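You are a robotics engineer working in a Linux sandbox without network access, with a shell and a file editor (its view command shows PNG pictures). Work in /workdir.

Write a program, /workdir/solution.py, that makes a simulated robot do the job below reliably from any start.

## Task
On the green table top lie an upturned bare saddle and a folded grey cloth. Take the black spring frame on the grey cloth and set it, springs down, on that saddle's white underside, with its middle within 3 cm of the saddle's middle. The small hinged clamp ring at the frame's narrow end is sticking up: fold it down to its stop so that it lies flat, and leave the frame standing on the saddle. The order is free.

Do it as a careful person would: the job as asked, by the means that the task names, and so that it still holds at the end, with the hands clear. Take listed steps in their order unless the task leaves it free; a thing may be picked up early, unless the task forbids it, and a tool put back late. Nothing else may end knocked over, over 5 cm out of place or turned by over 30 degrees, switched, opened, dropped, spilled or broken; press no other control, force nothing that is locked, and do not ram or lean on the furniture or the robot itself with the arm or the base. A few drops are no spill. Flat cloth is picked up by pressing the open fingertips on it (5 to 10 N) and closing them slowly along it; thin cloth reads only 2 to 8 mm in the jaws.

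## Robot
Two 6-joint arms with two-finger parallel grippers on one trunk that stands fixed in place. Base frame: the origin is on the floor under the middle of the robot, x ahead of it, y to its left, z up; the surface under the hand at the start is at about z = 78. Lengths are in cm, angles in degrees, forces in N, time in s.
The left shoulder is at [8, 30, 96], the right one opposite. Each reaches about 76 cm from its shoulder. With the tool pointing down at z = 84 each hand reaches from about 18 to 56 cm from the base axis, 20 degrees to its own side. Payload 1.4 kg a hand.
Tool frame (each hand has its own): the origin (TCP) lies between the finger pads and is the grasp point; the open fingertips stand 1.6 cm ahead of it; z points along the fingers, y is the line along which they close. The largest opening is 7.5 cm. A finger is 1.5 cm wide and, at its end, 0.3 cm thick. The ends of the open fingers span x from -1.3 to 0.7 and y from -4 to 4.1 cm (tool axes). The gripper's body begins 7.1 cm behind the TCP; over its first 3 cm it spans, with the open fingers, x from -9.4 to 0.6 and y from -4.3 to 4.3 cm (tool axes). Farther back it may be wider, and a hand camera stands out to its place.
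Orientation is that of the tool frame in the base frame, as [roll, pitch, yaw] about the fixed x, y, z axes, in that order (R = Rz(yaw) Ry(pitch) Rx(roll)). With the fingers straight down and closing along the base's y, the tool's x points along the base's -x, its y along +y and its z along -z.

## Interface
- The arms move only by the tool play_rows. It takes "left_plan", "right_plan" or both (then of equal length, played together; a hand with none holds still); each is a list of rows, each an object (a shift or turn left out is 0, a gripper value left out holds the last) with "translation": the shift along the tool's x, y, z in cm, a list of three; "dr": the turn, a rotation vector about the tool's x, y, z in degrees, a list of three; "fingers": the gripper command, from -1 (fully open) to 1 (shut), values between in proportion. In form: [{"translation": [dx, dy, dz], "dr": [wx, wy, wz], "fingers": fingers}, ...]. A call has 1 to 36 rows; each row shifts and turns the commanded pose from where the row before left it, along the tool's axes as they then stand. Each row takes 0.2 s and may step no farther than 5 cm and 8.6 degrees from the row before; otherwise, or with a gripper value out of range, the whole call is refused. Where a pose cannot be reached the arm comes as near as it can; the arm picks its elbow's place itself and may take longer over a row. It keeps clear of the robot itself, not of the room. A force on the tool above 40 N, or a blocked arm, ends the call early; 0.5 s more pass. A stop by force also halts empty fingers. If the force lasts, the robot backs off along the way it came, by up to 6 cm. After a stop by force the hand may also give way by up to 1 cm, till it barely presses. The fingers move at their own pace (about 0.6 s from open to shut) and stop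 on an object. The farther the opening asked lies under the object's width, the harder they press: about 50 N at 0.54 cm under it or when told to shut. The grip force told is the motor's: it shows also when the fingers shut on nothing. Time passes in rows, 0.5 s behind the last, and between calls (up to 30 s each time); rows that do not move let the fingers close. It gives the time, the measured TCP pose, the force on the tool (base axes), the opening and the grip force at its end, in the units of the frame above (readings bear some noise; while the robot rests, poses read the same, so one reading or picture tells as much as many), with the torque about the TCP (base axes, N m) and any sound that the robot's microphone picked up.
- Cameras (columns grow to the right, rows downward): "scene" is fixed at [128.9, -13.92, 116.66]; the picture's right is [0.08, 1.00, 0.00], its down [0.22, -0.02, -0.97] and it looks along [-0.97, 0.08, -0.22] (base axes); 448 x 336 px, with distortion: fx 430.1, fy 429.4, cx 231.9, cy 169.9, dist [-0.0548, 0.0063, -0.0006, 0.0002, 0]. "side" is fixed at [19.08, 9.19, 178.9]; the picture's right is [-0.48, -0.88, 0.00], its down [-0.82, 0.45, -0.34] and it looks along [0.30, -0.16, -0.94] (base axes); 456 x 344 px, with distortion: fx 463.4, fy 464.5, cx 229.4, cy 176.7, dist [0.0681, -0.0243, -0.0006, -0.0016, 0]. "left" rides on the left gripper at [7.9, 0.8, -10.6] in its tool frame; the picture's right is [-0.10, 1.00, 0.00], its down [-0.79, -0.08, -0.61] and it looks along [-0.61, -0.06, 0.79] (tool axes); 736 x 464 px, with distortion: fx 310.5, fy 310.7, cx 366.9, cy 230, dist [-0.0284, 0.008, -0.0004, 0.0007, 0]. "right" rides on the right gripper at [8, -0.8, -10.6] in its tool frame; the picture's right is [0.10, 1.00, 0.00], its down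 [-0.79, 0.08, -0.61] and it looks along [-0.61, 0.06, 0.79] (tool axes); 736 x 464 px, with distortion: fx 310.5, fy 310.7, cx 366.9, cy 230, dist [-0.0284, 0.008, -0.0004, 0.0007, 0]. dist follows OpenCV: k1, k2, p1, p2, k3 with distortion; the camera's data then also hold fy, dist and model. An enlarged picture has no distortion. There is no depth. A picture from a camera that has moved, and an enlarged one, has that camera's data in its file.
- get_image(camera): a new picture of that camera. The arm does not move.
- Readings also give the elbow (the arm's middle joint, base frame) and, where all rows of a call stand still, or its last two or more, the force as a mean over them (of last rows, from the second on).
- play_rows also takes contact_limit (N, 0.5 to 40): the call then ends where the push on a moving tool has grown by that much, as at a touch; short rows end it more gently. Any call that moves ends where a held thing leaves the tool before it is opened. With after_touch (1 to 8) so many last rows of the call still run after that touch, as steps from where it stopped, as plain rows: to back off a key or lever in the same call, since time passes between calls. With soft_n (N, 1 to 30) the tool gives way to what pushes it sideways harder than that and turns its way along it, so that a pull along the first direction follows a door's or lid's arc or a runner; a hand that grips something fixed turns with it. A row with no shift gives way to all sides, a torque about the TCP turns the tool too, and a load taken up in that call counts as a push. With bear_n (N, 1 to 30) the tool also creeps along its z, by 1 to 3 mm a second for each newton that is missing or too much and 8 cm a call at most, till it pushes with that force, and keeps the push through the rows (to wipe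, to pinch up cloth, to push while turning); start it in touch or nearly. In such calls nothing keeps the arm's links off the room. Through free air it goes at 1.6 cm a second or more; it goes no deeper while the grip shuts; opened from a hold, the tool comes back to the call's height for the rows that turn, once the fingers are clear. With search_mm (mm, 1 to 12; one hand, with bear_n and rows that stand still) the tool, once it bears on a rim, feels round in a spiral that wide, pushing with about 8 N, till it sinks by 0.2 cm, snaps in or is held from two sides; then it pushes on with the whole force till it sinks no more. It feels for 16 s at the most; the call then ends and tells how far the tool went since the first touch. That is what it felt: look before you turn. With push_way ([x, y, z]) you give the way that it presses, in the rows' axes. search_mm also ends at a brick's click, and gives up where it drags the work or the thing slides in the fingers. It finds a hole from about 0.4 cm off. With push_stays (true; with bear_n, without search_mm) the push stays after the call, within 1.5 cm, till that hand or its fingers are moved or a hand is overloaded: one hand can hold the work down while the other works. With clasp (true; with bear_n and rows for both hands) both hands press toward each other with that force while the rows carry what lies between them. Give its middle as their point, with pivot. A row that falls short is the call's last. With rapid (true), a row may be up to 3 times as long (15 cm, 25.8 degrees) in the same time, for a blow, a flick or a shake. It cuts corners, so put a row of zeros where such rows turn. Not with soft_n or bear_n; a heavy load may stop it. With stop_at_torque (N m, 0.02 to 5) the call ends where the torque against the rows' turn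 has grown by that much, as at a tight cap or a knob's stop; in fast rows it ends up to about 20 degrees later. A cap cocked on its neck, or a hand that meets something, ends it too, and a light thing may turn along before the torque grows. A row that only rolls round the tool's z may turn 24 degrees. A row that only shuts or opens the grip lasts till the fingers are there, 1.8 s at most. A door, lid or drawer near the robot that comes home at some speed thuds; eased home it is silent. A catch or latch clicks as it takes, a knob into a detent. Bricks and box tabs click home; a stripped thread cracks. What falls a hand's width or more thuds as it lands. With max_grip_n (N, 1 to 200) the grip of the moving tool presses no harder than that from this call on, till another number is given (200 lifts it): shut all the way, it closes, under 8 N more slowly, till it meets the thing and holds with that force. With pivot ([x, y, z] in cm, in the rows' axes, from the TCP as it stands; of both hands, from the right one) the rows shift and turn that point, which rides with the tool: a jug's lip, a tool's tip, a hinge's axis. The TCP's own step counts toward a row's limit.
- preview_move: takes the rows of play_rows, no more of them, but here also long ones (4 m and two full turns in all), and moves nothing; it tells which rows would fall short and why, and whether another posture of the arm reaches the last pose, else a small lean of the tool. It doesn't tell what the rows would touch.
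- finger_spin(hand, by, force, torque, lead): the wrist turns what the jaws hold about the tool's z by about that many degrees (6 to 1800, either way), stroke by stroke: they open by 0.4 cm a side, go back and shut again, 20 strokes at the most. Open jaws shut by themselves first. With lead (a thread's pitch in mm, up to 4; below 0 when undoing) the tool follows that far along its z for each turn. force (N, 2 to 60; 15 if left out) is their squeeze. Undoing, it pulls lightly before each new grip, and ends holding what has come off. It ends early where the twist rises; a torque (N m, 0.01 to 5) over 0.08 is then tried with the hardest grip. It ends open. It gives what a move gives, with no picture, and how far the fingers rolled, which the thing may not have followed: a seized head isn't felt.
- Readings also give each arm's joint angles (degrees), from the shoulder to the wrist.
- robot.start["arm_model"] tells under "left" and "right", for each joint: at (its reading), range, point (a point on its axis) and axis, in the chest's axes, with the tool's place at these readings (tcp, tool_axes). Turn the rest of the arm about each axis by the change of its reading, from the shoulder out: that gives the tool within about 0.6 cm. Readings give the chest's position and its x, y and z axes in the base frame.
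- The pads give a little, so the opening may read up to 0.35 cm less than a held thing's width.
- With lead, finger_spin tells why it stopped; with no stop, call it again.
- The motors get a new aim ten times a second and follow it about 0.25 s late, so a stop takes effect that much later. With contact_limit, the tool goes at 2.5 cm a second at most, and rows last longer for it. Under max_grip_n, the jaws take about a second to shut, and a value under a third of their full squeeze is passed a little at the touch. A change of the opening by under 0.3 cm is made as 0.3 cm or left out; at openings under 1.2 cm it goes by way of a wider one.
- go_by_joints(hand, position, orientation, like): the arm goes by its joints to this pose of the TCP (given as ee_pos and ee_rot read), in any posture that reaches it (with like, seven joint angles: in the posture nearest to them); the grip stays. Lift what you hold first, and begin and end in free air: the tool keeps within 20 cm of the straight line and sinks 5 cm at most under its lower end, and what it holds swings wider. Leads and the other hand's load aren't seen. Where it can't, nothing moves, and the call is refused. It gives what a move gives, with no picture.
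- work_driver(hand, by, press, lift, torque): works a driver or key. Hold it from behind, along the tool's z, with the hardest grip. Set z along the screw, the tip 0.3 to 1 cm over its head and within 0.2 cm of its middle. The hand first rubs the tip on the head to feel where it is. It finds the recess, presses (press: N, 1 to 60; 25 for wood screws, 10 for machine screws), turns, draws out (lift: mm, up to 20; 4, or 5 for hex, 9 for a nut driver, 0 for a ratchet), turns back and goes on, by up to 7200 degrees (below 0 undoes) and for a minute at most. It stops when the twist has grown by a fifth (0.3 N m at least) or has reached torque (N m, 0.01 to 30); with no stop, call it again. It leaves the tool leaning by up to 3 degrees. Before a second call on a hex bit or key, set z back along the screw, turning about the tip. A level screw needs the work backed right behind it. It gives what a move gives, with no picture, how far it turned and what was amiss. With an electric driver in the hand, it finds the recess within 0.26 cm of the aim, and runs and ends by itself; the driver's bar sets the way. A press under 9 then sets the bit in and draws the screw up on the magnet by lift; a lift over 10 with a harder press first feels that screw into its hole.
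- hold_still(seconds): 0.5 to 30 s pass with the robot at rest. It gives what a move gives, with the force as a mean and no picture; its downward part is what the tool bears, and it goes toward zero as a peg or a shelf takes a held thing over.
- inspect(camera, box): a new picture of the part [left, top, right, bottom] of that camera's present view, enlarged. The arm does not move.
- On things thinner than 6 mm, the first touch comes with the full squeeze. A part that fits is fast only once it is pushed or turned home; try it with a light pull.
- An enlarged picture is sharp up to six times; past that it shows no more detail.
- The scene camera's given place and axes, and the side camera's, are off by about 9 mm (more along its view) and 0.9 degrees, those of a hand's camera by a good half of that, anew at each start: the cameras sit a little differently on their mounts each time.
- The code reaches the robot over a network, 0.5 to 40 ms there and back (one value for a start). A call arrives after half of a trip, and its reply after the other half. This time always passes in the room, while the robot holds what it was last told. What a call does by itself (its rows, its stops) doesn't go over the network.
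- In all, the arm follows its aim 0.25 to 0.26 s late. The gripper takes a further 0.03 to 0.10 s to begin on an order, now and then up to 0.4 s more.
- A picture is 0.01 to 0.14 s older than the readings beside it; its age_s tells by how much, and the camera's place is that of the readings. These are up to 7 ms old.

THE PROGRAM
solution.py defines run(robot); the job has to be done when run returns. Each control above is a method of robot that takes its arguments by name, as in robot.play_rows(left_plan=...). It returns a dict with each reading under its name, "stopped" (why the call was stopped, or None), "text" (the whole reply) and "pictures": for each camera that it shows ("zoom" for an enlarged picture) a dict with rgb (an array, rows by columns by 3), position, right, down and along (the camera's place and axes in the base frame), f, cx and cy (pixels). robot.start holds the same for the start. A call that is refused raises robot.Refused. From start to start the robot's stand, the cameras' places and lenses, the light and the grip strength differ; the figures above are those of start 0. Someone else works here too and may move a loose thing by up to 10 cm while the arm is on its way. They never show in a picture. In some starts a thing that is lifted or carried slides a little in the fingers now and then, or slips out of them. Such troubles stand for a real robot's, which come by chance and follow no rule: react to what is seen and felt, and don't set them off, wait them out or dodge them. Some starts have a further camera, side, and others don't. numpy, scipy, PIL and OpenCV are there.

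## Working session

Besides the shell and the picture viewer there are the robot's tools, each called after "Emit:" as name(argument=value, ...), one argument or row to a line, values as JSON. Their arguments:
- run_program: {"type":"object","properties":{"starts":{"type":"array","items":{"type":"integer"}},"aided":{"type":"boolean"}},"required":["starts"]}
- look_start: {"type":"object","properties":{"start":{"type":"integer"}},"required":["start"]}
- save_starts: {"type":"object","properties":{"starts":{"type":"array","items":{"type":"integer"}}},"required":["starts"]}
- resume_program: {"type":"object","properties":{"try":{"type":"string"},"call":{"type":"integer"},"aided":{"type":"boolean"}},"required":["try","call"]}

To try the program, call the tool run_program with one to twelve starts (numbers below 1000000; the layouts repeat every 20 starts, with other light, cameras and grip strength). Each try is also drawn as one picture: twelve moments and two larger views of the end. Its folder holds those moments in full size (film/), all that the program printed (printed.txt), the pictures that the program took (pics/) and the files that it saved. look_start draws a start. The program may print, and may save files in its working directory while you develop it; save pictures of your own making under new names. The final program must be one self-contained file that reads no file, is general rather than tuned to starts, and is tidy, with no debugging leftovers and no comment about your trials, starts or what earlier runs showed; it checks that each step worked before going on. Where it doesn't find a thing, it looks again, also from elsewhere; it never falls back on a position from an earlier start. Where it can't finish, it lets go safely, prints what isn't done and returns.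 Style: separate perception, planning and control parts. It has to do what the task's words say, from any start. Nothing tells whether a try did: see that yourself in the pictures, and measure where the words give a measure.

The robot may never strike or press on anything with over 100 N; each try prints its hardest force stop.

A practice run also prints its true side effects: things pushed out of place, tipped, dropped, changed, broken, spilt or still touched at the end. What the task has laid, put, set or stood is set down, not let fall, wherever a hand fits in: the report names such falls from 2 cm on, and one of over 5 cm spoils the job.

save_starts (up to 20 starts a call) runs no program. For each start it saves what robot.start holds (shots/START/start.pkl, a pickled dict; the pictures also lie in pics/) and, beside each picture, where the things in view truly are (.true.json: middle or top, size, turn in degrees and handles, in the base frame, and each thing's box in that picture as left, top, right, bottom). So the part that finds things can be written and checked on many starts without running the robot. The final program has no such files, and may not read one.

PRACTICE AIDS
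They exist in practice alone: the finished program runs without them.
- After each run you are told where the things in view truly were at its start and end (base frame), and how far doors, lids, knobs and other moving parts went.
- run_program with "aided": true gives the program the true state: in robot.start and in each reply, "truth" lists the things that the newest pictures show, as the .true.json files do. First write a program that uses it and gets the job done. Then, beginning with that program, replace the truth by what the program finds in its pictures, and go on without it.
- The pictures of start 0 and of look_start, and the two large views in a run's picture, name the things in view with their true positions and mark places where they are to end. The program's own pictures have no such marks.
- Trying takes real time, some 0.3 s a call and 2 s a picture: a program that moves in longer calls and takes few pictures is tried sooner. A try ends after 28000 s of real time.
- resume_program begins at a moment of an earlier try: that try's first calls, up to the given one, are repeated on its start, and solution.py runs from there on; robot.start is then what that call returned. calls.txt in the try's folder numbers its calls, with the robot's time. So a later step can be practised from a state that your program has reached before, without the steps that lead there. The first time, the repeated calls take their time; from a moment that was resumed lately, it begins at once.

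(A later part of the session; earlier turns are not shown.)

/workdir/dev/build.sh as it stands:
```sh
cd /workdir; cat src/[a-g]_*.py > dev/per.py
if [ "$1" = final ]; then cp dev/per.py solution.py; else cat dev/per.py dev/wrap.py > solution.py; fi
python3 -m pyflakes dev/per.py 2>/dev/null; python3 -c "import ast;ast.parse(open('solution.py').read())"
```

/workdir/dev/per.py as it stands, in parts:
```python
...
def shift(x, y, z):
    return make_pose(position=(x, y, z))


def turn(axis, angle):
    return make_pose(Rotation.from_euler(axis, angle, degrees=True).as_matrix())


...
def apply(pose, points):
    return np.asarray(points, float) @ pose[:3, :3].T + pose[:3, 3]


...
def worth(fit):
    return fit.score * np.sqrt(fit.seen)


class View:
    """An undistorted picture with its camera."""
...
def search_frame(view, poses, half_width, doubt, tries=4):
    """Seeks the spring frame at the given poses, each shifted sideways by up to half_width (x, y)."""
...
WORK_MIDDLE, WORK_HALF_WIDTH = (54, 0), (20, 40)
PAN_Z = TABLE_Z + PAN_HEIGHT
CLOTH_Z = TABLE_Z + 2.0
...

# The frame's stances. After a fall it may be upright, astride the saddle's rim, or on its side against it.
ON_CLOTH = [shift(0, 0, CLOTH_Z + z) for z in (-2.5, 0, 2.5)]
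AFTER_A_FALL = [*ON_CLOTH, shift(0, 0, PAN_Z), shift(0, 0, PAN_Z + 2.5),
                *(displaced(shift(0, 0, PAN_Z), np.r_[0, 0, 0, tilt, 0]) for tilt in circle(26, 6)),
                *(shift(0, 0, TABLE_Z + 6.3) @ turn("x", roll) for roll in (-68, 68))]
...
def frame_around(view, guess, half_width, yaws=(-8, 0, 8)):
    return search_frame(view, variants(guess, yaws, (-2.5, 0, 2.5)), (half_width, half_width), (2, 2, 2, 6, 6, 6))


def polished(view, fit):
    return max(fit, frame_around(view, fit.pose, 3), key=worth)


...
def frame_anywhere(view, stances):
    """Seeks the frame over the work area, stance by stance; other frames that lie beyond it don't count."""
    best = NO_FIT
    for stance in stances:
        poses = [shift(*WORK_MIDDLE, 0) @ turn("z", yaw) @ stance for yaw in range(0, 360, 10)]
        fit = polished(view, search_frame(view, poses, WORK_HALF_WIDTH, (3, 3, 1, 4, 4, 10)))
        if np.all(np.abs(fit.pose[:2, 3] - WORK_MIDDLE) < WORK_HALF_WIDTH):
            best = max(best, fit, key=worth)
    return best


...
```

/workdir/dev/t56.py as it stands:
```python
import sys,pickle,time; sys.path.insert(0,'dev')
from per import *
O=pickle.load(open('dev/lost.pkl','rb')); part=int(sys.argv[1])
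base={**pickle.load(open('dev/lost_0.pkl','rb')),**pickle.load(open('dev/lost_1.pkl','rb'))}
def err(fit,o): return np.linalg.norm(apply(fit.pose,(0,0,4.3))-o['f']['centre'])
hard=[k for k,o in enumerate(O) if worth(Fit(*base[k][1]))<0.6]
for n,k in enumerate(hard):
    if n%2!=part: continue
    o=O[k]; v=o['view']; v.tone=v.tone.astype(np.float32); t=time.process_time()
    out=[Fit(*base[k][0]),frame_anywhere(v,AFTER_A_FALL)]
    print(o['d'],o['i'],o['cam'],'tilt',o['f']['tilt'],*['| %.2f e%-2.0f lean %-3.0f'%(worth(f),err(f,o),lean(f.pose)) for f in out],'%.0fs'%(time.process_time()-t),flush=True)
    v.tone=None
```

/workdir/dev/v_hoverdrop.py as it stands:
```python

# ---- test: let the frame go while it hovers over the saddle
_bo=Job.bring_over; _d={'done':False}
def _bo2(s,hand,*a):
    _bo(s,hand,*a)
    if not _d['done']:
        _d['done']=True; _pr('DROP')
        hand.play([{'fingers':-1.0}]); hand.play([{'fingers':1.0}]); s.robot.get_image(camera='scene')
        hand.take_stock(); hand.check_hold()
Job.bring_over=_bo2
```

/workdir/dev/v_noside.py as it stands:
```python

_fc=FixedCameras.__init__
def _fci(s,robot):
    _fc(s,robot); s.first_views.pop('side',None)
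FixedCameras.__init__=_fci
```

```bash
cd /workdir; python3 - <<'EOF'
def sub(f,a,b):
    s=open(f).read(); assert s.count(a)==1,(f,a,s.count(a)); open(f,'w').write(s.replace(a,b))
D='src/d_scene.py'
sub(D,'''# The frame's stances. After a fall it may be upright, astride the saddle's rim, or on its side against it.
ON_CLOTH = [shift(0, 0, CLOTH_Z + z) for z in (-2.5, 0, 2.5)]
AFTER_A_FALL = [*ON_CLOTH, shift(0, 0, PAN_Z), shift(0, 0, PAN_Z + 2.5),
''','''# The frame's stances, the likeliest first; the further heights allow for errors in a camera's place.
# After a fall it may be upright, astride the saddle's rim, or on its side against it.
ON_CLOTH = [shift(0, 0, CLOTH_Z + z) for z in (-0.5, -3, 2.5)]
AFTER_A_FALL = [shift(0, 0, PAN_Z), *ON_CLOTH, shift(0, 0, PAN_Z + 2.5),
''')
sub(D,'''def polished(view, fit):
    return max(fit, frame_around(view, fit.pose, 3), key=worth)
''','''def preferred(fit, rival):
    """The first fit, unless its rival is clearly better."""
    return rival if worth(rival) > worth(fit) + 0.05 else fit


def polished(view, fit):
    return preferred(fit, frame_around(view, fit.pose, 3))
''')
sub(D,"best = max(best, fit, key=worth)","best = preferred(best, fit)")
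EOF
sh dev/build.sh; awk 'length>120' dev/per.py; ls shots | wc -l; ls shots/$(ls shots | head -1); cat > dev/t57.py <<'EOF'
import sys,pickle,time,glob; sys.path.insert(0,'dev')
from per import *
part=int(sys.argv[1])
def things(r):
    th=r['truth']; th=th['things'] if isinstance(th,dict) else th
    return {t['name']:t for t in th if t['centre'][0]<78 and abs(t['centre'][1])<45}
done=set()
for d in sorted(glob.glob('runs/02[2-8]_*')+glob.glob('runs/03[6-8]_*')):
    n=int(d.split('start')[1])
    if n in done or n%2!=part: continue
    try: L=pickle.load(open(d+'/log.pkl','rb'))
    except Exception: continue
    if 'truth' not in L[0][2]: continue
    done.add(n); f=things(L[0][2])['spring frame']; o=[]
    for c in ('scene','side'):
        if c not in L[0][2]['pictures']: continue
        v=View(L[0][2]['pictures'][c])
        old=search_frame(v,[shift(*WORK_MIDDLE,79.5)@turn('z',y) for y in range(0,360,10)],WORK_HALF_WIDTH,(3,3,1,4,4,10))
        t=time.process_time(); new=frame_anywhere(v,ON_CLOTH)
        o.append(c+' '+' '.join('%.2f e%.1f'%(worth(x),np.linalg.norm(apply(x.pose,(0,0,4.3))-f['centre'])) for x in (old,new))+' %.0fs'%(time.process_time()-t))
    print(n,*o,sep=' | ',flush=True)
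EOF
export OMP_NUM_THREADS=1 OPENBLAS_NUM_THREADS=1; (python3 dev/t57.py 0 > dev/o0.txt & python3 dev/t57.py 1 > dev/o1.txt; wait); sort -n dev/o0.txt dev/o1.txt
```

```text
20
pics
start.pkl
40 | scene 0.86 e1.2 0.86 e1.2 3s | side 0.88 e1.2 0.88 e1.2 3s
42 | scene 0.89 e0.4 0.89 e0.4 3s | side 0.88 e1.4 0.88 e1.4 3s
43 | scene 0.84 e2.7 0.84 e2.7 3s | side 0.90 e1.2 0.90 e1.2 3s
46 | scene 0.77 e4.6 0.77 e4.6 3s | side 0.88 e2.1 0.88 e2.1 3s
47 | scene 0.90 e2.2 0.90 e2.2 3s | side 0.87 e1.0 0.87 e1.0 3s
48 | scene 0.76 e0.6 0.76 e0.6 3s | side 0.88 e1.0 0.88 e1.0 3s
49 | scene 0.89 e2.1 0.89 e2.1 3s | side 0.88 e2.2 0.88 e2.2 3s
50 | scene 0.88 e1.7 0.88 e1.7 3s | side 0.89 e1.1 0.89 e1.1 3s
51 | scene 0.85 e1.7 0.85 e1.7 3s | side 0.88 e1.1 0.88 e1.1 3s
52 | scene 0.91 e2.4 0.91 e2.4 3s | side 0.89 e1.2 0.89 e1.2 4s
103 | scene 0.83 e0.8 0.83 e0.8 4s | side 0.88 e1.3 0.88 e1.3 3s
105 | scene 0.86 e3.2 0.86 e3.2 4s | side 0.89 e0.7 0.89 e0.7 3s
106 | scene 0.52 e2.9 0.52 e2.9 4s | side 0.87 e1.8 0.87 e1.8 3s
111 | scene 0.85 e2.3 0.85 e2.3 3s | side 0.92 e0.7 0.92 e0.7 3s
126 | scene 0.82 e1.2 0.82 e1.2 3s | side 0.91 e0.5 0.91 e0.5 3s
146 | scene 0.84 e2.3 0.84 e2.3 3s | side 0.91 e1.1 0.91 e1.1 3s
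300 | scene 0.84 e3.3 0.84 e3.3 4s | side 0.89 e1.2 0.89 e1.2 3s
301 | scene 0.85 e0.3 0.85 e0.3 3s | side 0.88 e1.2 0.93 e0.8 4s
302 | scene 0.89 e2.0 0.89 e2.0 3s | side 0.88 e1.7 0.88 e1.7 3s
303 | scene 0.83 e1.0 0.83 e1.0 4s | side 0.90 e1.1 0.90 e1.1 3s
304 | scene 0.88 e0.5 0.88 e0.5 3s | side 0.86 e2.0 0.86 e2.0 3s
305 | scene 0.82 e1.6 0.82 e1.6 3s | side 0.86 e1.2 0.86 e1.2 4s
306 | scene 0.88 e2.9 0.88 e2.9 3s | side 0.89 e1.7 0.89 e1.7 3s
307 | scene 0.86 e1.9 0.86 e1.9 3s | side 0.90 e1.3 0.90 e1.3 3s
308 | scene 0.90 e1.8 0.90 e1.8 5s | side 0.89 e1.6 0.89 e1.6 3s
309 | scene 0.79 e1.3 0.79 e1.3 3s | side 0.88 e1.0 0.88 e1.0 3s
310 | scene 0.90 e1.4 0.90 e1.4 3s | side 0.90 e1.1 0.90 e1.1 3s
311 | scene 0.88 e0.5 0.88 e0.5 3s | side 0.90 e1.6 0.90 e1.6 3s
312 | scene 0.83 e1.4 0.83 e1.4 3s | side 0.85 e1.9 0.85 e1.9 3s
313 | scene 0.86 e1.5 0.86 e1.5 3s | side 0.88 e0.6 0.88 e0.6 4s
314 | scene 0.81 e1.6 0.81 e1.6 3s | side 0.90 e1.9 0.90 e1.9 3s
315 | scene 0.87 e0.6 0.87 e0.6 3s | side 0.90 e1.2 0.90 e1.2 3s
316 | scene 0.90 e1.2 0.90 e1.2 4s | side 0.90 e1.1 0.90 e1.1 3s
317 | scene 0.88 e1.5 0.88 e1.5 3s | side 0.89 e1.5 0.89 e1.5 3s
318 | scene 0.87 e2.6 0.87 e2.6 3s | side 0.87 e0.7 0.87 e0.7 3s
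319 | scene 0.88 e1.8 0.88 e1.8 3s | side 0.89 e1.4 0.89 e1.4 3s
```

```bash
cd /workdir; sed -i "s/^hard=.*/hard=[k for k,o in enumerate(O) if o['cam']=='scene' and o['f']['tilt']<120]/" dev/t56.py; export OMP_NUM_THREADS=1 OPENBLAS_NUM_THREADS=1; (python3 dev/t56.py 0 > dev/o0.txt & python3 dev/t56.py 1 > dev/o1.txt; wait); sort -k1,1 -k2,2n dev/o0.txt dev/o1.txt | sed 's/_start/ /'
```

```text
036 300 49 scene tilt 11 | 0.27 e7  lean 6   | 0.73 e4  lean 12  12s
036 301 49 scene tilt 0 | 0.71 e1  lean 1   | 0.70 e0  lean 1   13s
036 302 50 scene tilt 10 | 0.86 e3  lean 9   | 0.86 e2  lean 9   12s
036 302 78 scene tilt 8 | 0.84 e3  lean 7   | 0.84 e3  lean 7   13s
036 302 99 scene tilt 0 | 0.73 e2  lean 1   | 0.72 e2  lean 1   12s
036 303 49 scene tilt 10 | 0.79 e1  lean 9   | 0.80 e1  lean 10  13s
036 304 49 scene tilt 0 | 0.85 e1  lean 0   | 0.84 e1  lean 1   12s
036 305 50 scene tilt 65 | 0.65 e3  lean 67  | 0.65 e3  lean 67  11s
036 306 42 scene tilt 0 | 0.85 e3  lean 1   | 0.85 e3  lean 1   12s
036 306 67 scene tilt 64 | 0.69 e2  lean 66  | 0.68 e2  lean 66  12s
036 307 50 scene tilt 77 | 0.77 e2  lean 77  | 0.77 e2  lean 77  12s
036 308 50 scene tilt 66 | 0.77 e2  lean 66  | 0.77 e2  lean 66  12s
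036 309 48 scene tilt 10 | 0.66 e1  lean 9   | 0.65 e2  lean 9   11s
037 305 51 scene tilt 2 | 0.64 e3  lean 2   | 0.64 e3  lean 2   11s
037 306 49 scene tilt 65 | 0.72 e2  lean 67  | 0.72 e2  lean 67  13s
037 308 59 scene tilt 7 | 0.78 e2  lean 7   | 0.78 e2  lean 7   12s
037 310 48 scene tilt 65 | 0.53 e2  lean 64  | 0.53 e2  lean 64  12s
037 311 50 scene tilt 29 | 0.71 e1  lean 28  | 0.71 e1  lean 28  12s
037 312 50 scene tilt 0 | 0.85 e2  lean 0   | 0.84 e2  lean 0   12s
038 311 50 scene tilt 65 | 0.75 e1  lean 65  | 0.75 e1  lean 65  12s
038 313 48 scene tilt 66 | 0.56 e1  lean 66  | 0.56 e1  lean 66  13s
038 314 49 scene tilt 66 | 0.51 e2  lean 66  | 0.50 e2  lean 66  12s
038 316 52 scene tilt 68 | 0.64 e1  lean 69  | 0.63 e1  lean 68  11s
038 318 49 scene tilt 66 | 0.61 e3  lean 67  | 0.61 e3  lean 67  12s
038 319 61 scene tilt 66 | 0.50 e2  lean 67  | 0.50 e2  lean 67  12s
038 319 108 scene tilt 5 | 0.67 e2  lean 5   | 0.67 e2  lean 5   12s
039 313 50 scene tilt 84 | 0.41 e1  lean 74  | 0.72 e1  lean 85  12s
040 306 42 scene tilt 0 | 0.84 e3  lean 1   | 0.83 e3  lean 1   12s
040 317 72 scene tilt 0 | 0.72 e2  lean 1   | 0.72 e2  lean 1   12s
040 319 76 scene tilt 0 | 0.35 e3  lean 27  | 0.70 e2  lean 1   12s
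041 305 44 scene tilt 0 | 0.79 e2  lean 0   | 0.80 e2  lean 0   13s
041 305 97 scene tilt 0 | 0.73 e2  lean 1   | 0.73 e2  lean 1   12s
041 310 43 scene tilt 0 | 0.87 e1  lean 1   | 0.86 e1  lean 1   12s
043 300 45 scene tilt 0 | 0.49 e4  lean 4   | 0.49 e4  lean 4   11s
043 301 45 scene tilt 0 | 0.71 e0  lean 1   | 0.71 e1  lean 1   13s
043 303 46 scene tilt 9 | 0.45 e3  lean 20  | 0.71 e2  lean 10  12s
043 307 49 scene tilt 0 | 0.74 e1  lean 1   | 0.74 e1  lean 1   13s
043 314 47 scene tilt 5 | 0.57 e2  lean 6   | 0.56 e2  lean 6   12s
043 318 46 scene tilt 0 | 0.62 e2  lean 0   | 0.62 e2  lean 0   13s
```

```bash
cd /workdir; sh dev/build.sh; cat dev/v_hoverdrop.py dev/v_noside.py >> solution.py
```

```text
(no output)
```

Emit:
run_program(
  starts=[303,314,106,319,316,309],
  aided=true,
)

```text
start 303: the program ran to its end; ended at 462 s after 268 calls; force stops 0; side effects: saddle tipped; saddle frame tipped; saddle was pushed out of place; saddle frame is still touched; picture: runs/044_start303/film.png
truly, at the start (base frame, cm): spring frame middle [51.9, 13.0, 84.3], turned -90.0 degrees; bicycle saddle middle [50.9, -17.6, 82.4], turned -111.0 degrees; seat post clamp middle [53.6, 13.0, 89.3], turned to 80.0 degrees (shut 0.0, open 100.0); flange nut middle [46.0, -31.6, 78.3], turned -50.0 degrees; flange nut middle [50.1, -36.6, 78.3], turned -21.0 degrees; flange nut middle [52.0, -33.7, 78.3], turned -67.0 degrees; flange nut middle [52.2, -35.0, 78.3], turned -44.0 degrees; flange nut middle [53.9, -32.0, 78.3], turned -90.0 degrees; folded cleaning cloth middle [52.0, 13.0, 79.0], turned -90.0 degrees; torn bag of nuts middle [67.2, -38.7, 79.4]; water bottle middle [62.9, -65.0, 81.0], turned -53.0 degrees; bottle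 cap middle [54.3, -71.6, 81.0], turned -53.0 degrees
truly, at the end (base frame, cm): spring frame middle [22.4, -20.3, 85.3], turned -90.0 degrees; bicycle saddle middle [27.3, -20.9, 79.0], turned -125.0 degrees; seat post clamp middle [22.3, -20.3, 89.7], turned to -0.0 degrees (shut 0.0, open 100.0); flange nut middle [46.0, -31.6, 78.3], turned -50.0 degrees; flange nut middle [50.1, -36.6, 78.3], turned -21.0 degrees; flange nut middle [52.0, -33.7, 78.3], turned -67.0 degrees; flange nut middle [52.2, -35.0, 78.3], turned -44.0 degrees; flange nut middle [53.9, -32.0, 78.3], turned -90.0 degrees; folded cleaning cloth middle [51.7, 12.6, 79.0], turned -91.0 degrees; torn bag of nuts middle [67.2, -38.7, 79.4]; bottle cap middle [54.3, -71.6, 81.0], turned -53.0 degrees; water bottle middle [62.9, -65.0, 81.0], turned -53.0 degrees
truly, parts that move: seat post clamp turns from 0 (shut) to 100 (open) degrees: 80 at the start, -0 to 80 on the way, -0 at the end; seat post clamp turns from 0 (shut) to 100 (open) degrees: 24.9 at the start, -0 to 24.9 on the way, -0 at the end; seat post clamp turns from 0 (shut) to 100 (open) degrees: -0 at the start, -0 to -0 on the way, -0 at the end; seat post clamp turns from 0 (shut) to 100 (open) degrees: -0 at the start, -0 to -0 on the way, -0 at the end; seat post clamp turns from 0 (shut) to 100 (open) degrees: -0 at the start, -0 to -0 on the way, -0 at the end
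Looking again: stopped in row 10 (left hand): the held thing left the tool; the commanded pose is now the measured one
Looking again: the spring frame has left the fingers
Looking again: the spring frame has left the fingers
Looking again: the spring frame couldn't be brought over the saddle
Looking again: the spring frame couldn't be brought over the saddle
Looking again: stopped in row 7 (right hand): the held thing left the tool; the commanded pose is now the measured one
Looking again: the spring frame isn't where it was seen
Looking again: the saddle wasn't found
Looking again: the saddle wasn't found
Looking again: the saddle wasn't found
Looking again: the saddle wasn't found
Not done: the clamp ring wasn't seen to lie flat.
Not done: the spring frame wasn't seen to stand in the middle of the saddle.

start 314: the program ran to its end; ended at 227 s after 131 calls; force stops 0; side effects: none; picture: runs/044_start314/film.png
truly, at the start (base frame, cm): spring frame middle [56.9, 13.0, 84.3], turned -90.0 degrees; bicycle saddle middle [55.9, -17.6, 82.4], turned -111.0 degrees; seat post clamp middle [58.6, 13.0, 89.3], turned to 80.0 degrees (shut 0.0, open 100.0); flange nut middle [51.0, -31.6, 78.3], turned -50.0 degrees; flange nut middle [55.1, -36.6, 78.3], turned -21.0 degrees; flange nut middle [57.0, -33.7, 78.3], turned -67.0 degrees; flange nut middle [57.2, -35.0, 78.3], turned -44.0 degrees; flange nut middle [58.9, -32.0, 78.3], turned -90.0 degrees; folded cleaning cloth middle [57.0, 13.0, 79.0], turned -90.0 degrees; torn bag of nuts middle [72.2, -38.7, 79.4]
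truly, at the end (base frame, cm): spring frame middle [55.0, -16.6, 90.1], turned -81.0 degrees; bicycle saddle middle [56.2, -17.5, 82.4], turned -108.0 degrees; seat post clamp middle [58.3, -16.1, 93.2], turned to -0.0 degrees (shut 0.0, open 100.0); flange nut middle [51.0, -31.6, 78.3], turned -50.0 degrees; flange nut middle [55.1, -36.6, 78.3], turned -21.0 degrees; flange nut middle [57.0, -33.7, 78.3], turned -67.0 degrees; flange nut middle [57.2, -35.0, 78.3], turned -44.0 degrees; flange nut middle [58.9, -32.0, 78.3], turned -90.0 degrees; folded cleaning cloth middle [57.0, 13.0, 79.0], turned -90.0 degrees; torn bag of nuts middle [72.2, -38.7, 79.4]
truly, parts that move: seat post clamp turns from 0 (shut) to 100 (open) degrees: 80 at the start, -0 to 80 on the way, -0 at the end; seat post clamp turns from 0 (shut) to 100 (open) degrees: 27.4 at the start, -0 to 27.4 on the way, -0 at the end; seat post clamp turns from 0 (shut) to 100 (open) degrees: -0 at the start, -0 to -0 on the way, -0 at the end; seat post clamp turns from 0 (shut) to 100 (open) degrees: -0 at the start, -0 to -0 on the way, -0 at the end; seat post clamp turns from 0 (shut) to 100 (open) degrees: -0 at the start, -0 to -0 on the way, -0 at the end
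Looking again: the spring frame has left the fingers
Looking again: the spring frame has left the fingers

start 106: the program ran to its end; ended at 157 s after 86 calls; force stops 0; side effects: none; picture: runs/044_start106/film.png
truly, at the start (base frame, cm): spring frame middle [51.9, 13.0, 84.3], turned -90.0 degrees; bicycle saddle middle [50.9, -17.6, 82.4], turned -111.0 degrees; seat post clamp middle [53.6, 13.0, 89.3], turned to 80.0 degrees (shut 0.0, open 100.0); flange nut middle [46.0, -31.6, 78.3], turned -50.0 degrees; flange nut middle [50.1, -36.6, 78.3], turned -21.0 degrees; flange nut middle [52.0, -33.7, 78.3], turned -67.0 degrees; flange nut middle [52.2, -35.0, 78.3], turned -44.0 degrees; flange nut middle [53.9, -32.0, 78.3], turned -90.0 degrees; folded cleaning cloth middle [52.0, 13.0, 79.0], turned -90.0 degrees; torn bag of nuts middle [67.2, -38.7, 79.4]; water bottle middle [62.9, -65.0, 81.0], turned -53.0 degrees; bottle cap middle [54.3, -71.6, 81.0], turned -53.0 degrees
truly, at the end (base frame, cm): spring frame middle [49.3, -16.8, 90.1], turned -144.0 degrees; bicycle saddle middle [50.9, -17.7, 82.4], turned -111.0 degrees; seat post clamp middle [51.2, -19.5, 93.2], turned to -0.0 degrees (shut 0.0, open 100.0); flange nut middle [46.0, -31.6, 78.3], turned -50.0 degrees; flange nut middle [50.1, -36.6, 78.3], turned -21.0 degrees; flange nut middle [52.2, -35.0, 78.3], turned -44.0 degrees; flange nut middle [52.0, -33.7, 78.3], turned -67.0 degrees; flange nut middle [53.9, -32.0, 78.3], turned -90.0 degrees; folded cleaning cloth middle [52.0, 12.9, 79.0], turned -90.0 degrees; torn bag of nuts middle [67.2, -38.7, 79.4]; bottle cap middle [54.3, -71.6, 81.0], turned -53.0 degrees; water bottle middle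 [62.9, -65.0, 81.0], turned -53.0 degrees
truly, parts that move: seat post clamp turns from 0 (shut) to 100 (open) degrees: 80 at the start, -0 to 80 on the way, -0 at the end; seat post clamp turns from 0 (shut) to 100 (open) degrees: 32.8 at the start, -0 to 32.8 on the way, -0 at the end; seat post clamp turns from 0 (shut) to 100 (open) degrees: -0 at the start, -0 to -0 on the way, -0 at the end; seat post clamp turns from 0 (shut) to 100 (open) degrees: -0 at the start, -0 to -0 on the way, -0 at the end; seat post clamp turns from 0 (shut) to 100 (open) degrees: -0 at the start, -0 to -0 on the way, -0 at the end
Looking again: the spring frame has left the fingers

start 319: the program ran to its end; ended at 148 s after 98 calls; force stops 0; side effects: none; picture: runs/044_start319/film.png
truly, at the start (base frame, cm): spring frame middle [56.9, 13.0, 84.3], turned -90.0 degrees; bicycle saddle middle [55.9, -17.6, 82.4], turned -111.0 degrees; seat post clamp middle [58.6, 13.0, 89.3], turned to 80.0 degrees (shut 0.0, open 100.0); flange nut middle [51.0, -31.6, 78.3], turned -50.0 degrees; flange nut middle [55.1, -36.6, 78.3], turned -21.0 degrees; flange nut middle [57.0, -33.7, 78.3], turned -67.0 degrees; flange nut middle [57.2, -35.0, 78.3], turned -44.0 degrees; flange nut middle [58.9, -32.0, 78.3], turned -90.0 degrees; folded cleaning cloth middle [57.0, 13.0, 79.0], turned -90.0 degrees; torn bag of nuts middle [72.2, -38.7, 79.4]
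truly, at the end (base frame, cm): spring frame middle [55.5, -17.6, 90.1], turned -139.0 degrees; bicycle saddle middle [55.9, -17.6, 82.4], turned -111.0 degrees; seat post clamp middle [57.6, -20.1, 93.2], turned to -0.0 degrees (shut 0.0, open 100.0); flange nut middle [51.0, -31.6, 78.3], turned -50.0 degrees; flange nut middle [55.1, -36.6, 78.3], turned -21.0 degrees; flange nut middle [57.0, -33.7, 78.3], turned -67.0 degrees; flange nut middle [57.2, -35.0, 78.3], turned -44.0 degrees; flange nut middle [58.9, -32.0, 78.3], turned -90.0 degrees; folded cleaning cloth middle [57.1, 12.9, 79.0], turned -90.0 degrees; torn bag of nuts middle [72.2, -38.7, 79.4]
truly, parts that move: seat post clamp turns from 0 (shut) to 100 (open) degrees: 80 at the start, -0 to 80 on the way, -0 at the end; seat post clamp turns from 0 (shut) to 100 (open) degrees: 30.6 at the start, -0 to 30.6 on the way, -0 at the end; seat post clamp turns from 0 (shut) to 100 (open) degrees: -0 at the start, -0 to -0 on the way, -0 at the end; seat post clamp turns from 0 (shut) to 100 (open) degrees: -0 at the start, -0 to -0 on the way, -0 at the end; seat post clamp turns from 0 (shut) to 100 (open) degrees: -0 at the start, -0 to -0 on the way, -0 at the end
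Looking again: the spring frame has left the fingers

start 316: the program ran to its end; ended at 180 s after 106 calls; force stops 0; side effects: none; picture: runs/044_start316/film.png
truly, at the start (base frame, cm): spring frame middle [56.9, 13.0, 84.3], turned -90.0 degrees; bicycle saddle middle [55.9, -17.6, 82.4], turned -111.0 degrees; seat post clamp middle [58.6, 13.0, 89.3], turned to 80.0 degrees (shut 0.0, open 100.0); flange nut middle [51.0, -31.6, 78.3], turned -50.0 degrees; flange nut middle [55.1, -36.6, 78.3], turned -21.0 degrees; flange nut middle [57.0, -33.7, 78.3], turned -67.0 degrees; flange nut middle [57.2, -35.0, 78.3], turned -44.0 degrees; flange nut middle [58.9, -32.0, 78.3], turned -90.0 degrees; folded cleaning cloth middle [57.0, 13.0, 79.0], turned -90.0 degrees; torn bag of nuts middle [72.2, -38.7, 79.4]
truly, at the end (base frame, cm): spring frame middle [55.6, -18.4, 90.1], turned -135.0 degrees; bicycle saddle middle [56.0, -17.7, 82.4], turned -110.0 degrees; seat post clamp middle [57.9, -20.7, 93.2], turned to -0.0 degrees (shut 0.0, open 100.0); flange nut middle [51.0, -31.6, 78.3], turned -50.0 degrees; flange nut middle [55.1, -36.6, 78.3], turned -21.0 degrees; flange nut middle [57.0, -33.7, 78.3], turned -67.0 degrees; flange nut middle [57.2, -35.0, 78.3], turned -44.0 degrees; flange nut middle [58.9, -32.0, 78.3], turned -90.0 degrees; folded cleaning cloth middle [57.0, 13.0, 79.0], turned -90.0 degrees; torn bag of nuts middle [72.2, -38.7, 79.4]; bottle cap middle [59.3, -71.6, 81.0], turned -53.0 degrees
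truly, parts that move: seat post clamp turns from 0 (shut) to 100 (open) degrees: 80 at the start, -0 to 80 on the way, -0 at the end; seat post clamp turns from 0 (shut) to 100 (open) degrees: 34.3 at the start, 8.4 to 34.3 on the way, 8.4 at the end; seat post clamp turns from 0 (shut) to 100 (open) degrees: -0 at the start, -0 to -0 on the way, -0 at the end; seat post clamp turns from 0 (shut) to 100 (open) degrees: -0 at the start, -0 to -0 on the way, -0 at the end; seat post clamp turns from 0 (shut) to 100 (open) degrees: 7.2 at the start, -0 to 7.2 on the way, -0 at the end; seat post clamp turns from 0 (shut) to 100 (open) degrees: -0 at the start, -0 to -0 on the way, -0 at the end
Looking again: the spring frame has left the fingers
Looking again: the spring frame isn't where it was seen

start 309: the program ran to its end; ended at 124 s after 76 calls; force stops 0; side effects: none; picture: runs/044_start309/film.png
truly, at the start (base frame, cm): spring frame middle [51.9, 13.0, 84.3], turned -90.0 degrees; bicycle saddle middle [50.9, -17.6, 82.4], turned -111.0 degrees; seat post clamp middle [53.6, 13.0, 89.3], turned to 80.0 degrees (shut 0.0, open 100.0); flange nut middle [46.0, -31.6, 78.3], turned -50.0 degrees; flange nut middle [50.1, -36.6, 78.3], turned -21.0 degrees; flange nut middle [52.0, -33.7, 78.3], turned -67.0 degrees; flange nut middle [52.2, -35.0, 78.3], turned -44.0 degrees; flange nut middle [53.9, -32.0, 78.3], turned -90.0 degrees; folded cleaning cloth middle [52.0, 13.0, 79.0], turned -90.0 degrees; torn bag of nuts middle [67.2, -38.7, 79.4]; water bottle middle [62.9, -65.0, 81.0], turned -53.0 degrees; bottle cap middle [54.3, -71.6, 81.0], turned -53.0 degrees
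truly, at the end (base frame, cm): spring frame middle [50.7, -17.4, 90.1], turned -135.0 degrees; bicycle saddle middle [50.9, -17.5, 82.4], turned -109.0 degrees; seat post clamp middle [53.0, -19.7, 93.2], turned to -0.0 degrees (shut 0.0, open 100.0); flange nut middle [46.0, -31.6, 78.3], turned -50.0 degrees; flange nut middle [50.1, -36.6, 78.3], turned -21.0 degrees; flange nut middle [52.2, -35.0, 78.3], turned -44.0 degrees; flange nut middle [52.0, -33.7, 78.3], turned -67.0 degrees; flange nut middle [53.9, -32.0, 78.3], turned -90.0 degrees; folded cleaning cloth middle [52.0, 13.0, 79.0], turned -90.0 degrees; torn bag of nuts middle [67.2, -38.7, 79.4]; bottle cap middle [54.3, -71.6, 81.0], turned -53.0 degrees; water bottle middle [62.9, -65.0, 81.0], turned -53.0 degrees
truly, parts that move: seat post clamp turns from 0 (shut) to 100 (open) degrees: 80 at the start, -0 to 80 on the way, -0 at the end; seat post clamp turns from 0 (shut) to 100 (open) degrees: 26.9 at the start, -0 to 26.9 on the way, -0 at the end; seat post clamp turns from 0 (shut) to 100 (open) degrees: -0 at the start, -0 to -0 on the way, -0 at the end; seat post clamp turns from 0 (shut) to 100 (open) degrees: -0 at the start, -0 to -0 on the way, -0 at the end; seat post clamp turns from 0 (shut) to 100 (open) degrees: -0 at the start, -0 to -0 on the way, -0 at the end
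Looking again: the spring frame has left the fingers
```

View /workdir/runs/044_start303/film.png

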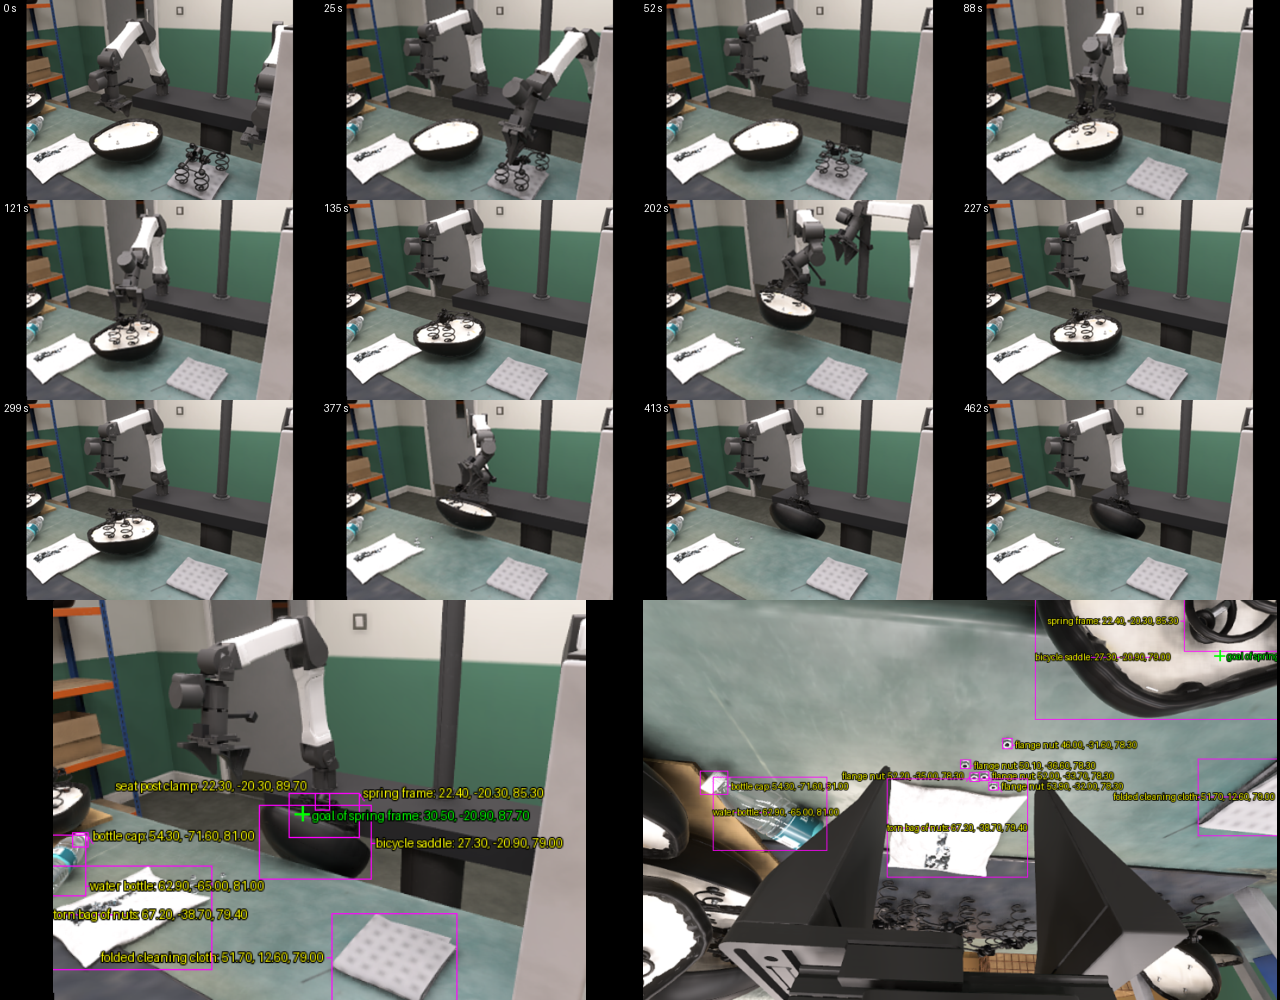

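```bash
cd /workdir; sed -n '/DROP/,$p' runs/044_start303/log.txt | grep -v "trail\|^PARK\|frame_around\|saddle_around\|^COMPARE\|^LOCATE\|^WITHDRAW\|camera_mount" | grep -v "get_image [a-z]*$\|inspect scene$" | cut -c1-175 | head -150
```

```text
DROP
   #55 t=89.3 r 1 rows -> [52.18, -15.17, 100.43] w=7.46   
   #56 t=90.6 r 1 rows -> [52.64, -15.05, 101.52] w=0.0   
   #57 get_image scene TRUE spring ([51.3, -16.6, 90.3], -67.0, 2) TRUE bicycl ([50.9, -17.5, 82.4], -110.0, 0)
   #58 hold_still 
SETBACK line_up the spring frame has left the fingers
SETBACK carry_to_saddle the spring frame has left the fingers
SETBACK move_frame the spring frame has left the fingers
SETBACK advance the spring frame has left the fingers
LEAVE_FRAME
   #59 t=93.8 r 7 rows -> [47.95, -16.26, 108.65] w=0.0   
   #60 t=95.3 r 1 rows -> [47.97, -16.31, 108.59] w=7.49   
   #61 go_by_joints 
   #62 t=98.2 r 8 rows -> [35.03, -37.93, 98.11] w=7.49   
ADVANCE
LEAVE_FRAME
SURVEY
  saddle_anywhere: Fit(0.80 seen 1.00 [ 53.33 -15.79  85.72] hd -17.4 lean 0.3) [0.6s]
  frame_anywhere: Fit(0.74 seen 1.00 [ 52.27 -16.62  84.78] hd 23.0 lean 2.3) [14.4s]
SEE_TO_RING
  plan_fold: (right, ) [0.0s]
EXAMINE
   #65 t=114.7 r 6 rows -> [42.34, -20.88, 101.87] w=7.49   
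  ring_angle_in: Ring(-1.5 2.0) [0.2s]
MOVE_FRAME
  plan_carry: right tilt 50 place hd 10 [0.3s]
CARRY_TO_SADDLE
PICK_UP
EXAMINE
   #67 t=116.3 r 1 rows -> [41.82, -20.54, 102.95] w=7.49   
  ring_angle_in: Ring(-1.5 2.9) [0.2s]
APPROACH
   #69 t=118.0 r 3 rows -> [43.66, -19.79, 98.75] w=7.49   
  refind_frame: Fit(0.62 seen 0.98 [ 51.59 -16.47  86.29] hd 24.0 lean 1.9) [0.3s]
   #71 t=119.5 r 3 rows -> [46.8, -18.52, 95.56] w=7.49   
TAKE_HOLD
   #72 t=121.0 r 5 rows -> [50.49, -16.79, 93.59] w=7.49   
   #73 t=122.4 r 1 rows -> [50.54, -16.82, 93.63] w=5.98   
   #74 t=124.3 r 7 rows -> [49.21, -17.32, 95.68] w=5.98   
LINE_UP
FIND_HOLD
   #75 inspect scene TRUE spring ([49.5, -17.2, 92.0], -67.0, 5) TRUE bicycl ([48.9, -17.8, 83.0], -113.0, 5)
  frame_and_saddle: ([ 47.99 -19.11  85.8 ] hd -28.6 lean 0.0, [1.42 3.54 3.15] hd 51.5 lean 7.2) [0.6s]
BRING_OVER
   #76 t=127.6 r 8 rows -> [48.53, -17.73, 103.12] w=0.0 stopped in row 8 (right hand): the held thing left the tool; the commanded pose is now the measured one  
   #77 hold_still  TRUE spring ([48.8, -18.3, 90.1], -80.0, 0) TRUE bicycl ([48.0, -18.7, 82.4], -129.0, 0)
SETBACK bring_over the spring frame has left the fingers
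SETBACK line_up the spring frame has left the fingers
SETBACK carry_to_saddle the spring frame has left the fingers
SETBACK move_frame the spring frame has left the fingers
SETBACK advance the spring frame has left the fingers
LEAVE_FRAME
   #78 t=130.6 r 7 rows -> [43.7, -17.98, 109.46] w=0.0   
   #79 t=131.9 r 1 rows -> [43.65, -18.06, 109.71] w=7.49   
   #80 go_by_joints 
   #81 t=134.8 r 8 rows -> [35.05, -37.89, 98.0] w=7.49   
ADVANCE
LEAVE_FRAME
SURVEY
  saddle_anywhere: Fit(0.87 seen 1.00 [ 50.32 -17.19  85.4 ] hd -38.2 lean 0.8) [0.5s]
  frame_anywhere: Fit(0.73 seen 1.00 [ 49.99 -17.99  84.76] hd 9.4 lean 1.9) [16.8s]
SEE_TO_RING
  plan_fold: (right, ) [0.0s]
EXAMINE
   #84 t=153.5 r 6 rows -> [39.59, -19.63, 102.02] w=7.49   
  ring_angle_in: Ring(0.0 2.9) [0.2s]
MOVE_FRAME
  plan_carry: right tilt 50 place hd -11 [0.5s]
CARRY_TO_SADDLE
PICK_UP
EXAMINE
   #86 t=155.6 r 1 rows -> [38.72, -19.84, 102.82] w=7.49   
  ring_angle_in: Ring(-1.5 2.9) [0.3s]
APPROACH
   #88 t=157.5 r 3 rows -> [40.84, -19.4, 98.87] w=7.49   
  refind_frame: Fit(0.62 seen 0.99 [ 48.84 -18.02  86.  ] hd 10.7 lean 0.4) [0.4s]
   #90 t=159.1 r 3 rows -> [44.15, -18.95, 95.57] w=7.49   
TAKE_HOLD
   #91 t=160.7 r 5 rows -> [47.96, -18.26, 93.12] w=7.49   
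   #92 t=162.1 r 1 rows -> [48.1, -18.3, 93.22] w=5.98   
   #93 t=164.0 r 7 rows -> [46.33, -18.8, 94.82] w=5.98   
LINE_UP
FIND_HOLD
   #94 inspect scene TRUE spring ([46.5, -18.8, 91.4], -80.0, 8) TRUE bicycl ([44.9, -19.4, 83.2], -129.0, 3)
  frame_and_saddle: ([ 46.94 -18.29  85.8 ] hd -35.6 lean 0.0, [0.64 0.5  0.62] hd 45.5 lean 5.4) [0.6s]
BRING_OVER
   #95 t=166.4 r 6 rows -> [45.97, -18.62, 98.82] w=5.98   
   #96 t=169.3 r 12 rows -> [44.62, -17.69, 99.99] w=5.98   
   #97 t=170.7 r 4 rows -> [44.51, -17.73, 99.76] w=5.98   
   #98 t=171.6 r 2 rows -> [44.53, -17.7, 99.54] w=5.98   
WATCH_SADDLE
FIND_HOLD
   #99 inspect scene TRUE spring ([45.1, -18.1, 96.3], -99.0, 2) TRUE bicycl ([44.4, -18.4, 87.8], -147.0, 5)
  frame_and_saddle: ([ 43.93 -18.86  85.8 ] hd -58.1 lean 0.0, [0.37 3.12 2.09] hd 48.9 lean 5.6) [0.5s]
BRING_OVER
   #100 t=173.7 r 4 rows -> [44.0, -17.02, 101.21] w=5.98   
   #101 t=175.8 r 8 rows -> [41.39, -16.62, 103.58] w=5.98   
   #102 t=177.3 r 5 rows -> [41.22, -16.72, 103.21] w=5.98   
   #103 t=178.4 r 3 rows -> [40.98, -16.93, 102.61] w=5.98   
WATCH_SADDLE
FIND_HOLD
   #104 inspect scene TRUE spring ([41.8, -17.6, 99.6], -120.0, 5) TRUE bicycl ([41.8, -18.3, 91.0], -168.0, 12)
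  frame_and_saddle: ([ 34.   -22.36  85.8 ] hd -94.4 lean 0.0, [-5.46  9.2   5.84] hd 64.0 lean 3.5) [0.7s]
BRING_OVER
   #105 t=180.9 r 8 rows -> [36.46, -18.08, 102.51] w=5.98  SHORT 
   #106 hold_still  TRUE spring ([37.2, -18.9, 99.7], -147.0, 6) TRUE bicycl ([37.6, -19.2, 91.0], 165.0, 13)
WATCH_SADDLE
   #107 t=185.8 l 16 rows -> [12.03, -11.39, 107.07] w=7.49   
   #108 get_image left TRUE spring ([37.2, -18.8, 99.7], -147.0, 6) TRUE bicycl ([37.7, -19.2, 91.0], 165.0, 14)
FIND_HOLD
   #109 inspect scene TRUE spring ([37.2, -18.9, 99.7], -147.0, 6)
  frame_and_saddle: ([ 24.59 -25.63  85.8 ] hd -126.7 lean 0.0, [-15.09   7.9    9.38] hd 70.4 lean 1.5) [1.2s]
BRING_OVER
   #110 t=187.8 r 9 rows -> [36.58, -18.01, 102.52] w=5.98  SHORT 
   #111 hold_still  TRUE spring ([37.3, -18.8, 99.7], -147.0, 6) TRUE bicycl ([37.9, -19.1, 90.9], 165.0, 14)
WATCH_SADDLE
   #112 t=189.8 l 3 rows -> [11.09, -10.79, 107.6] w=7.49  SHORT 
   #113 hold_still 
   #114 go_by_joints  TRUE bicycl ([37.9, -19.1, 90.9], 165.0, 15)
   #115 t=195.4 l 16 rows -> [34.89, 37.85, 98.02] w=7.49   
FIND_HOLD
   #116 inspect scene TRUE bicycl ([37.9, -19.2, 90.8], 165.0, 15)
  frame_and_saddle: ([ 19.29 -29.36  85.8 ] hd -119.5 lean 0.0, [-19.48  12.36  12.16] hd 62.8 lean 2.5) [0.6s]
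BRING_OVER
   #117 t=196.8 r 9 rows -> [36.45, -18.11, 102.3] w=5.98  SHORT 
   #118 hold_still  TRUE spring ([37.2, -18.9, 99.4], -148.0, 6) TRUE bicycl ([37.8, -19.3, 90.6], 164.0, 15)
WATCH_SADDLE
   #119 t=201.6 l 18 rows -> [8.19, -5.89, 108.04] w=7.49  SHORT 
   #120 hold_still  TRUE bicycl ([37.8, -19.4, 90.5], 164.0, 16)
   #121 go_by_joints 
   #122 t=207.0 l 15 rows -> [34.91, 37.93, 97.95] w=7.49   
FIND_HOLD
   #123 inspect scene TRUE bicycl ([37.8, -19.4, 90.4], 164.0, 16)
  frame_and_saddle: ([ 19.82 -29.78  85.8 ] hd -121.6 lean 0.0, [-20.63  11.28  12.41] hd 64.1 lean 1.9) [0.5s]
SETBACK line_up the spring frame couldn't be brought over the saddle
BRING_OVER
   #124 t=210.8 r 14 rows -> [45.39, -20.55, 95.81] w=5.98   
   #125 t=213.8 r 12 rows -> [47.83, -19.21, 95.76] w=5.98   
   #126 t=215.1 r 4 rows -> [48.16, -18.69, 95.76] w=5.98   
SET_DOWN
   #127 t=216.0 r 2 rows -> [48.47, -18.34, 95.07] w=5.98   
   #128 t=217.3 r 4 rows -> [48.72, -18.27, 94.37] w=5.98   
LEAVE_FRAME
   #129 t=220.1 r 11 rows -> [48.15, -19.23, 93.35] w=5.98   
   #130 t=221.2 r 3 rows -> [48.23, -20.42, 93.27] w=5.98   
   #131 t=222.1 r 1 rows -> [48.2, -21.33, 93.07] w=7.49   
   #132 t=224.1 r 7 rows -> [43.02, -24.59, 100.12] w=7.46   
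SETBACK carry_to_saddle the spring frame couldn't be brought over the saddle
SETBACK move_frame the spring frame couldn't be brought over the saddle
SETBACK advance the spring frame couldn't be brought over the saddle
```

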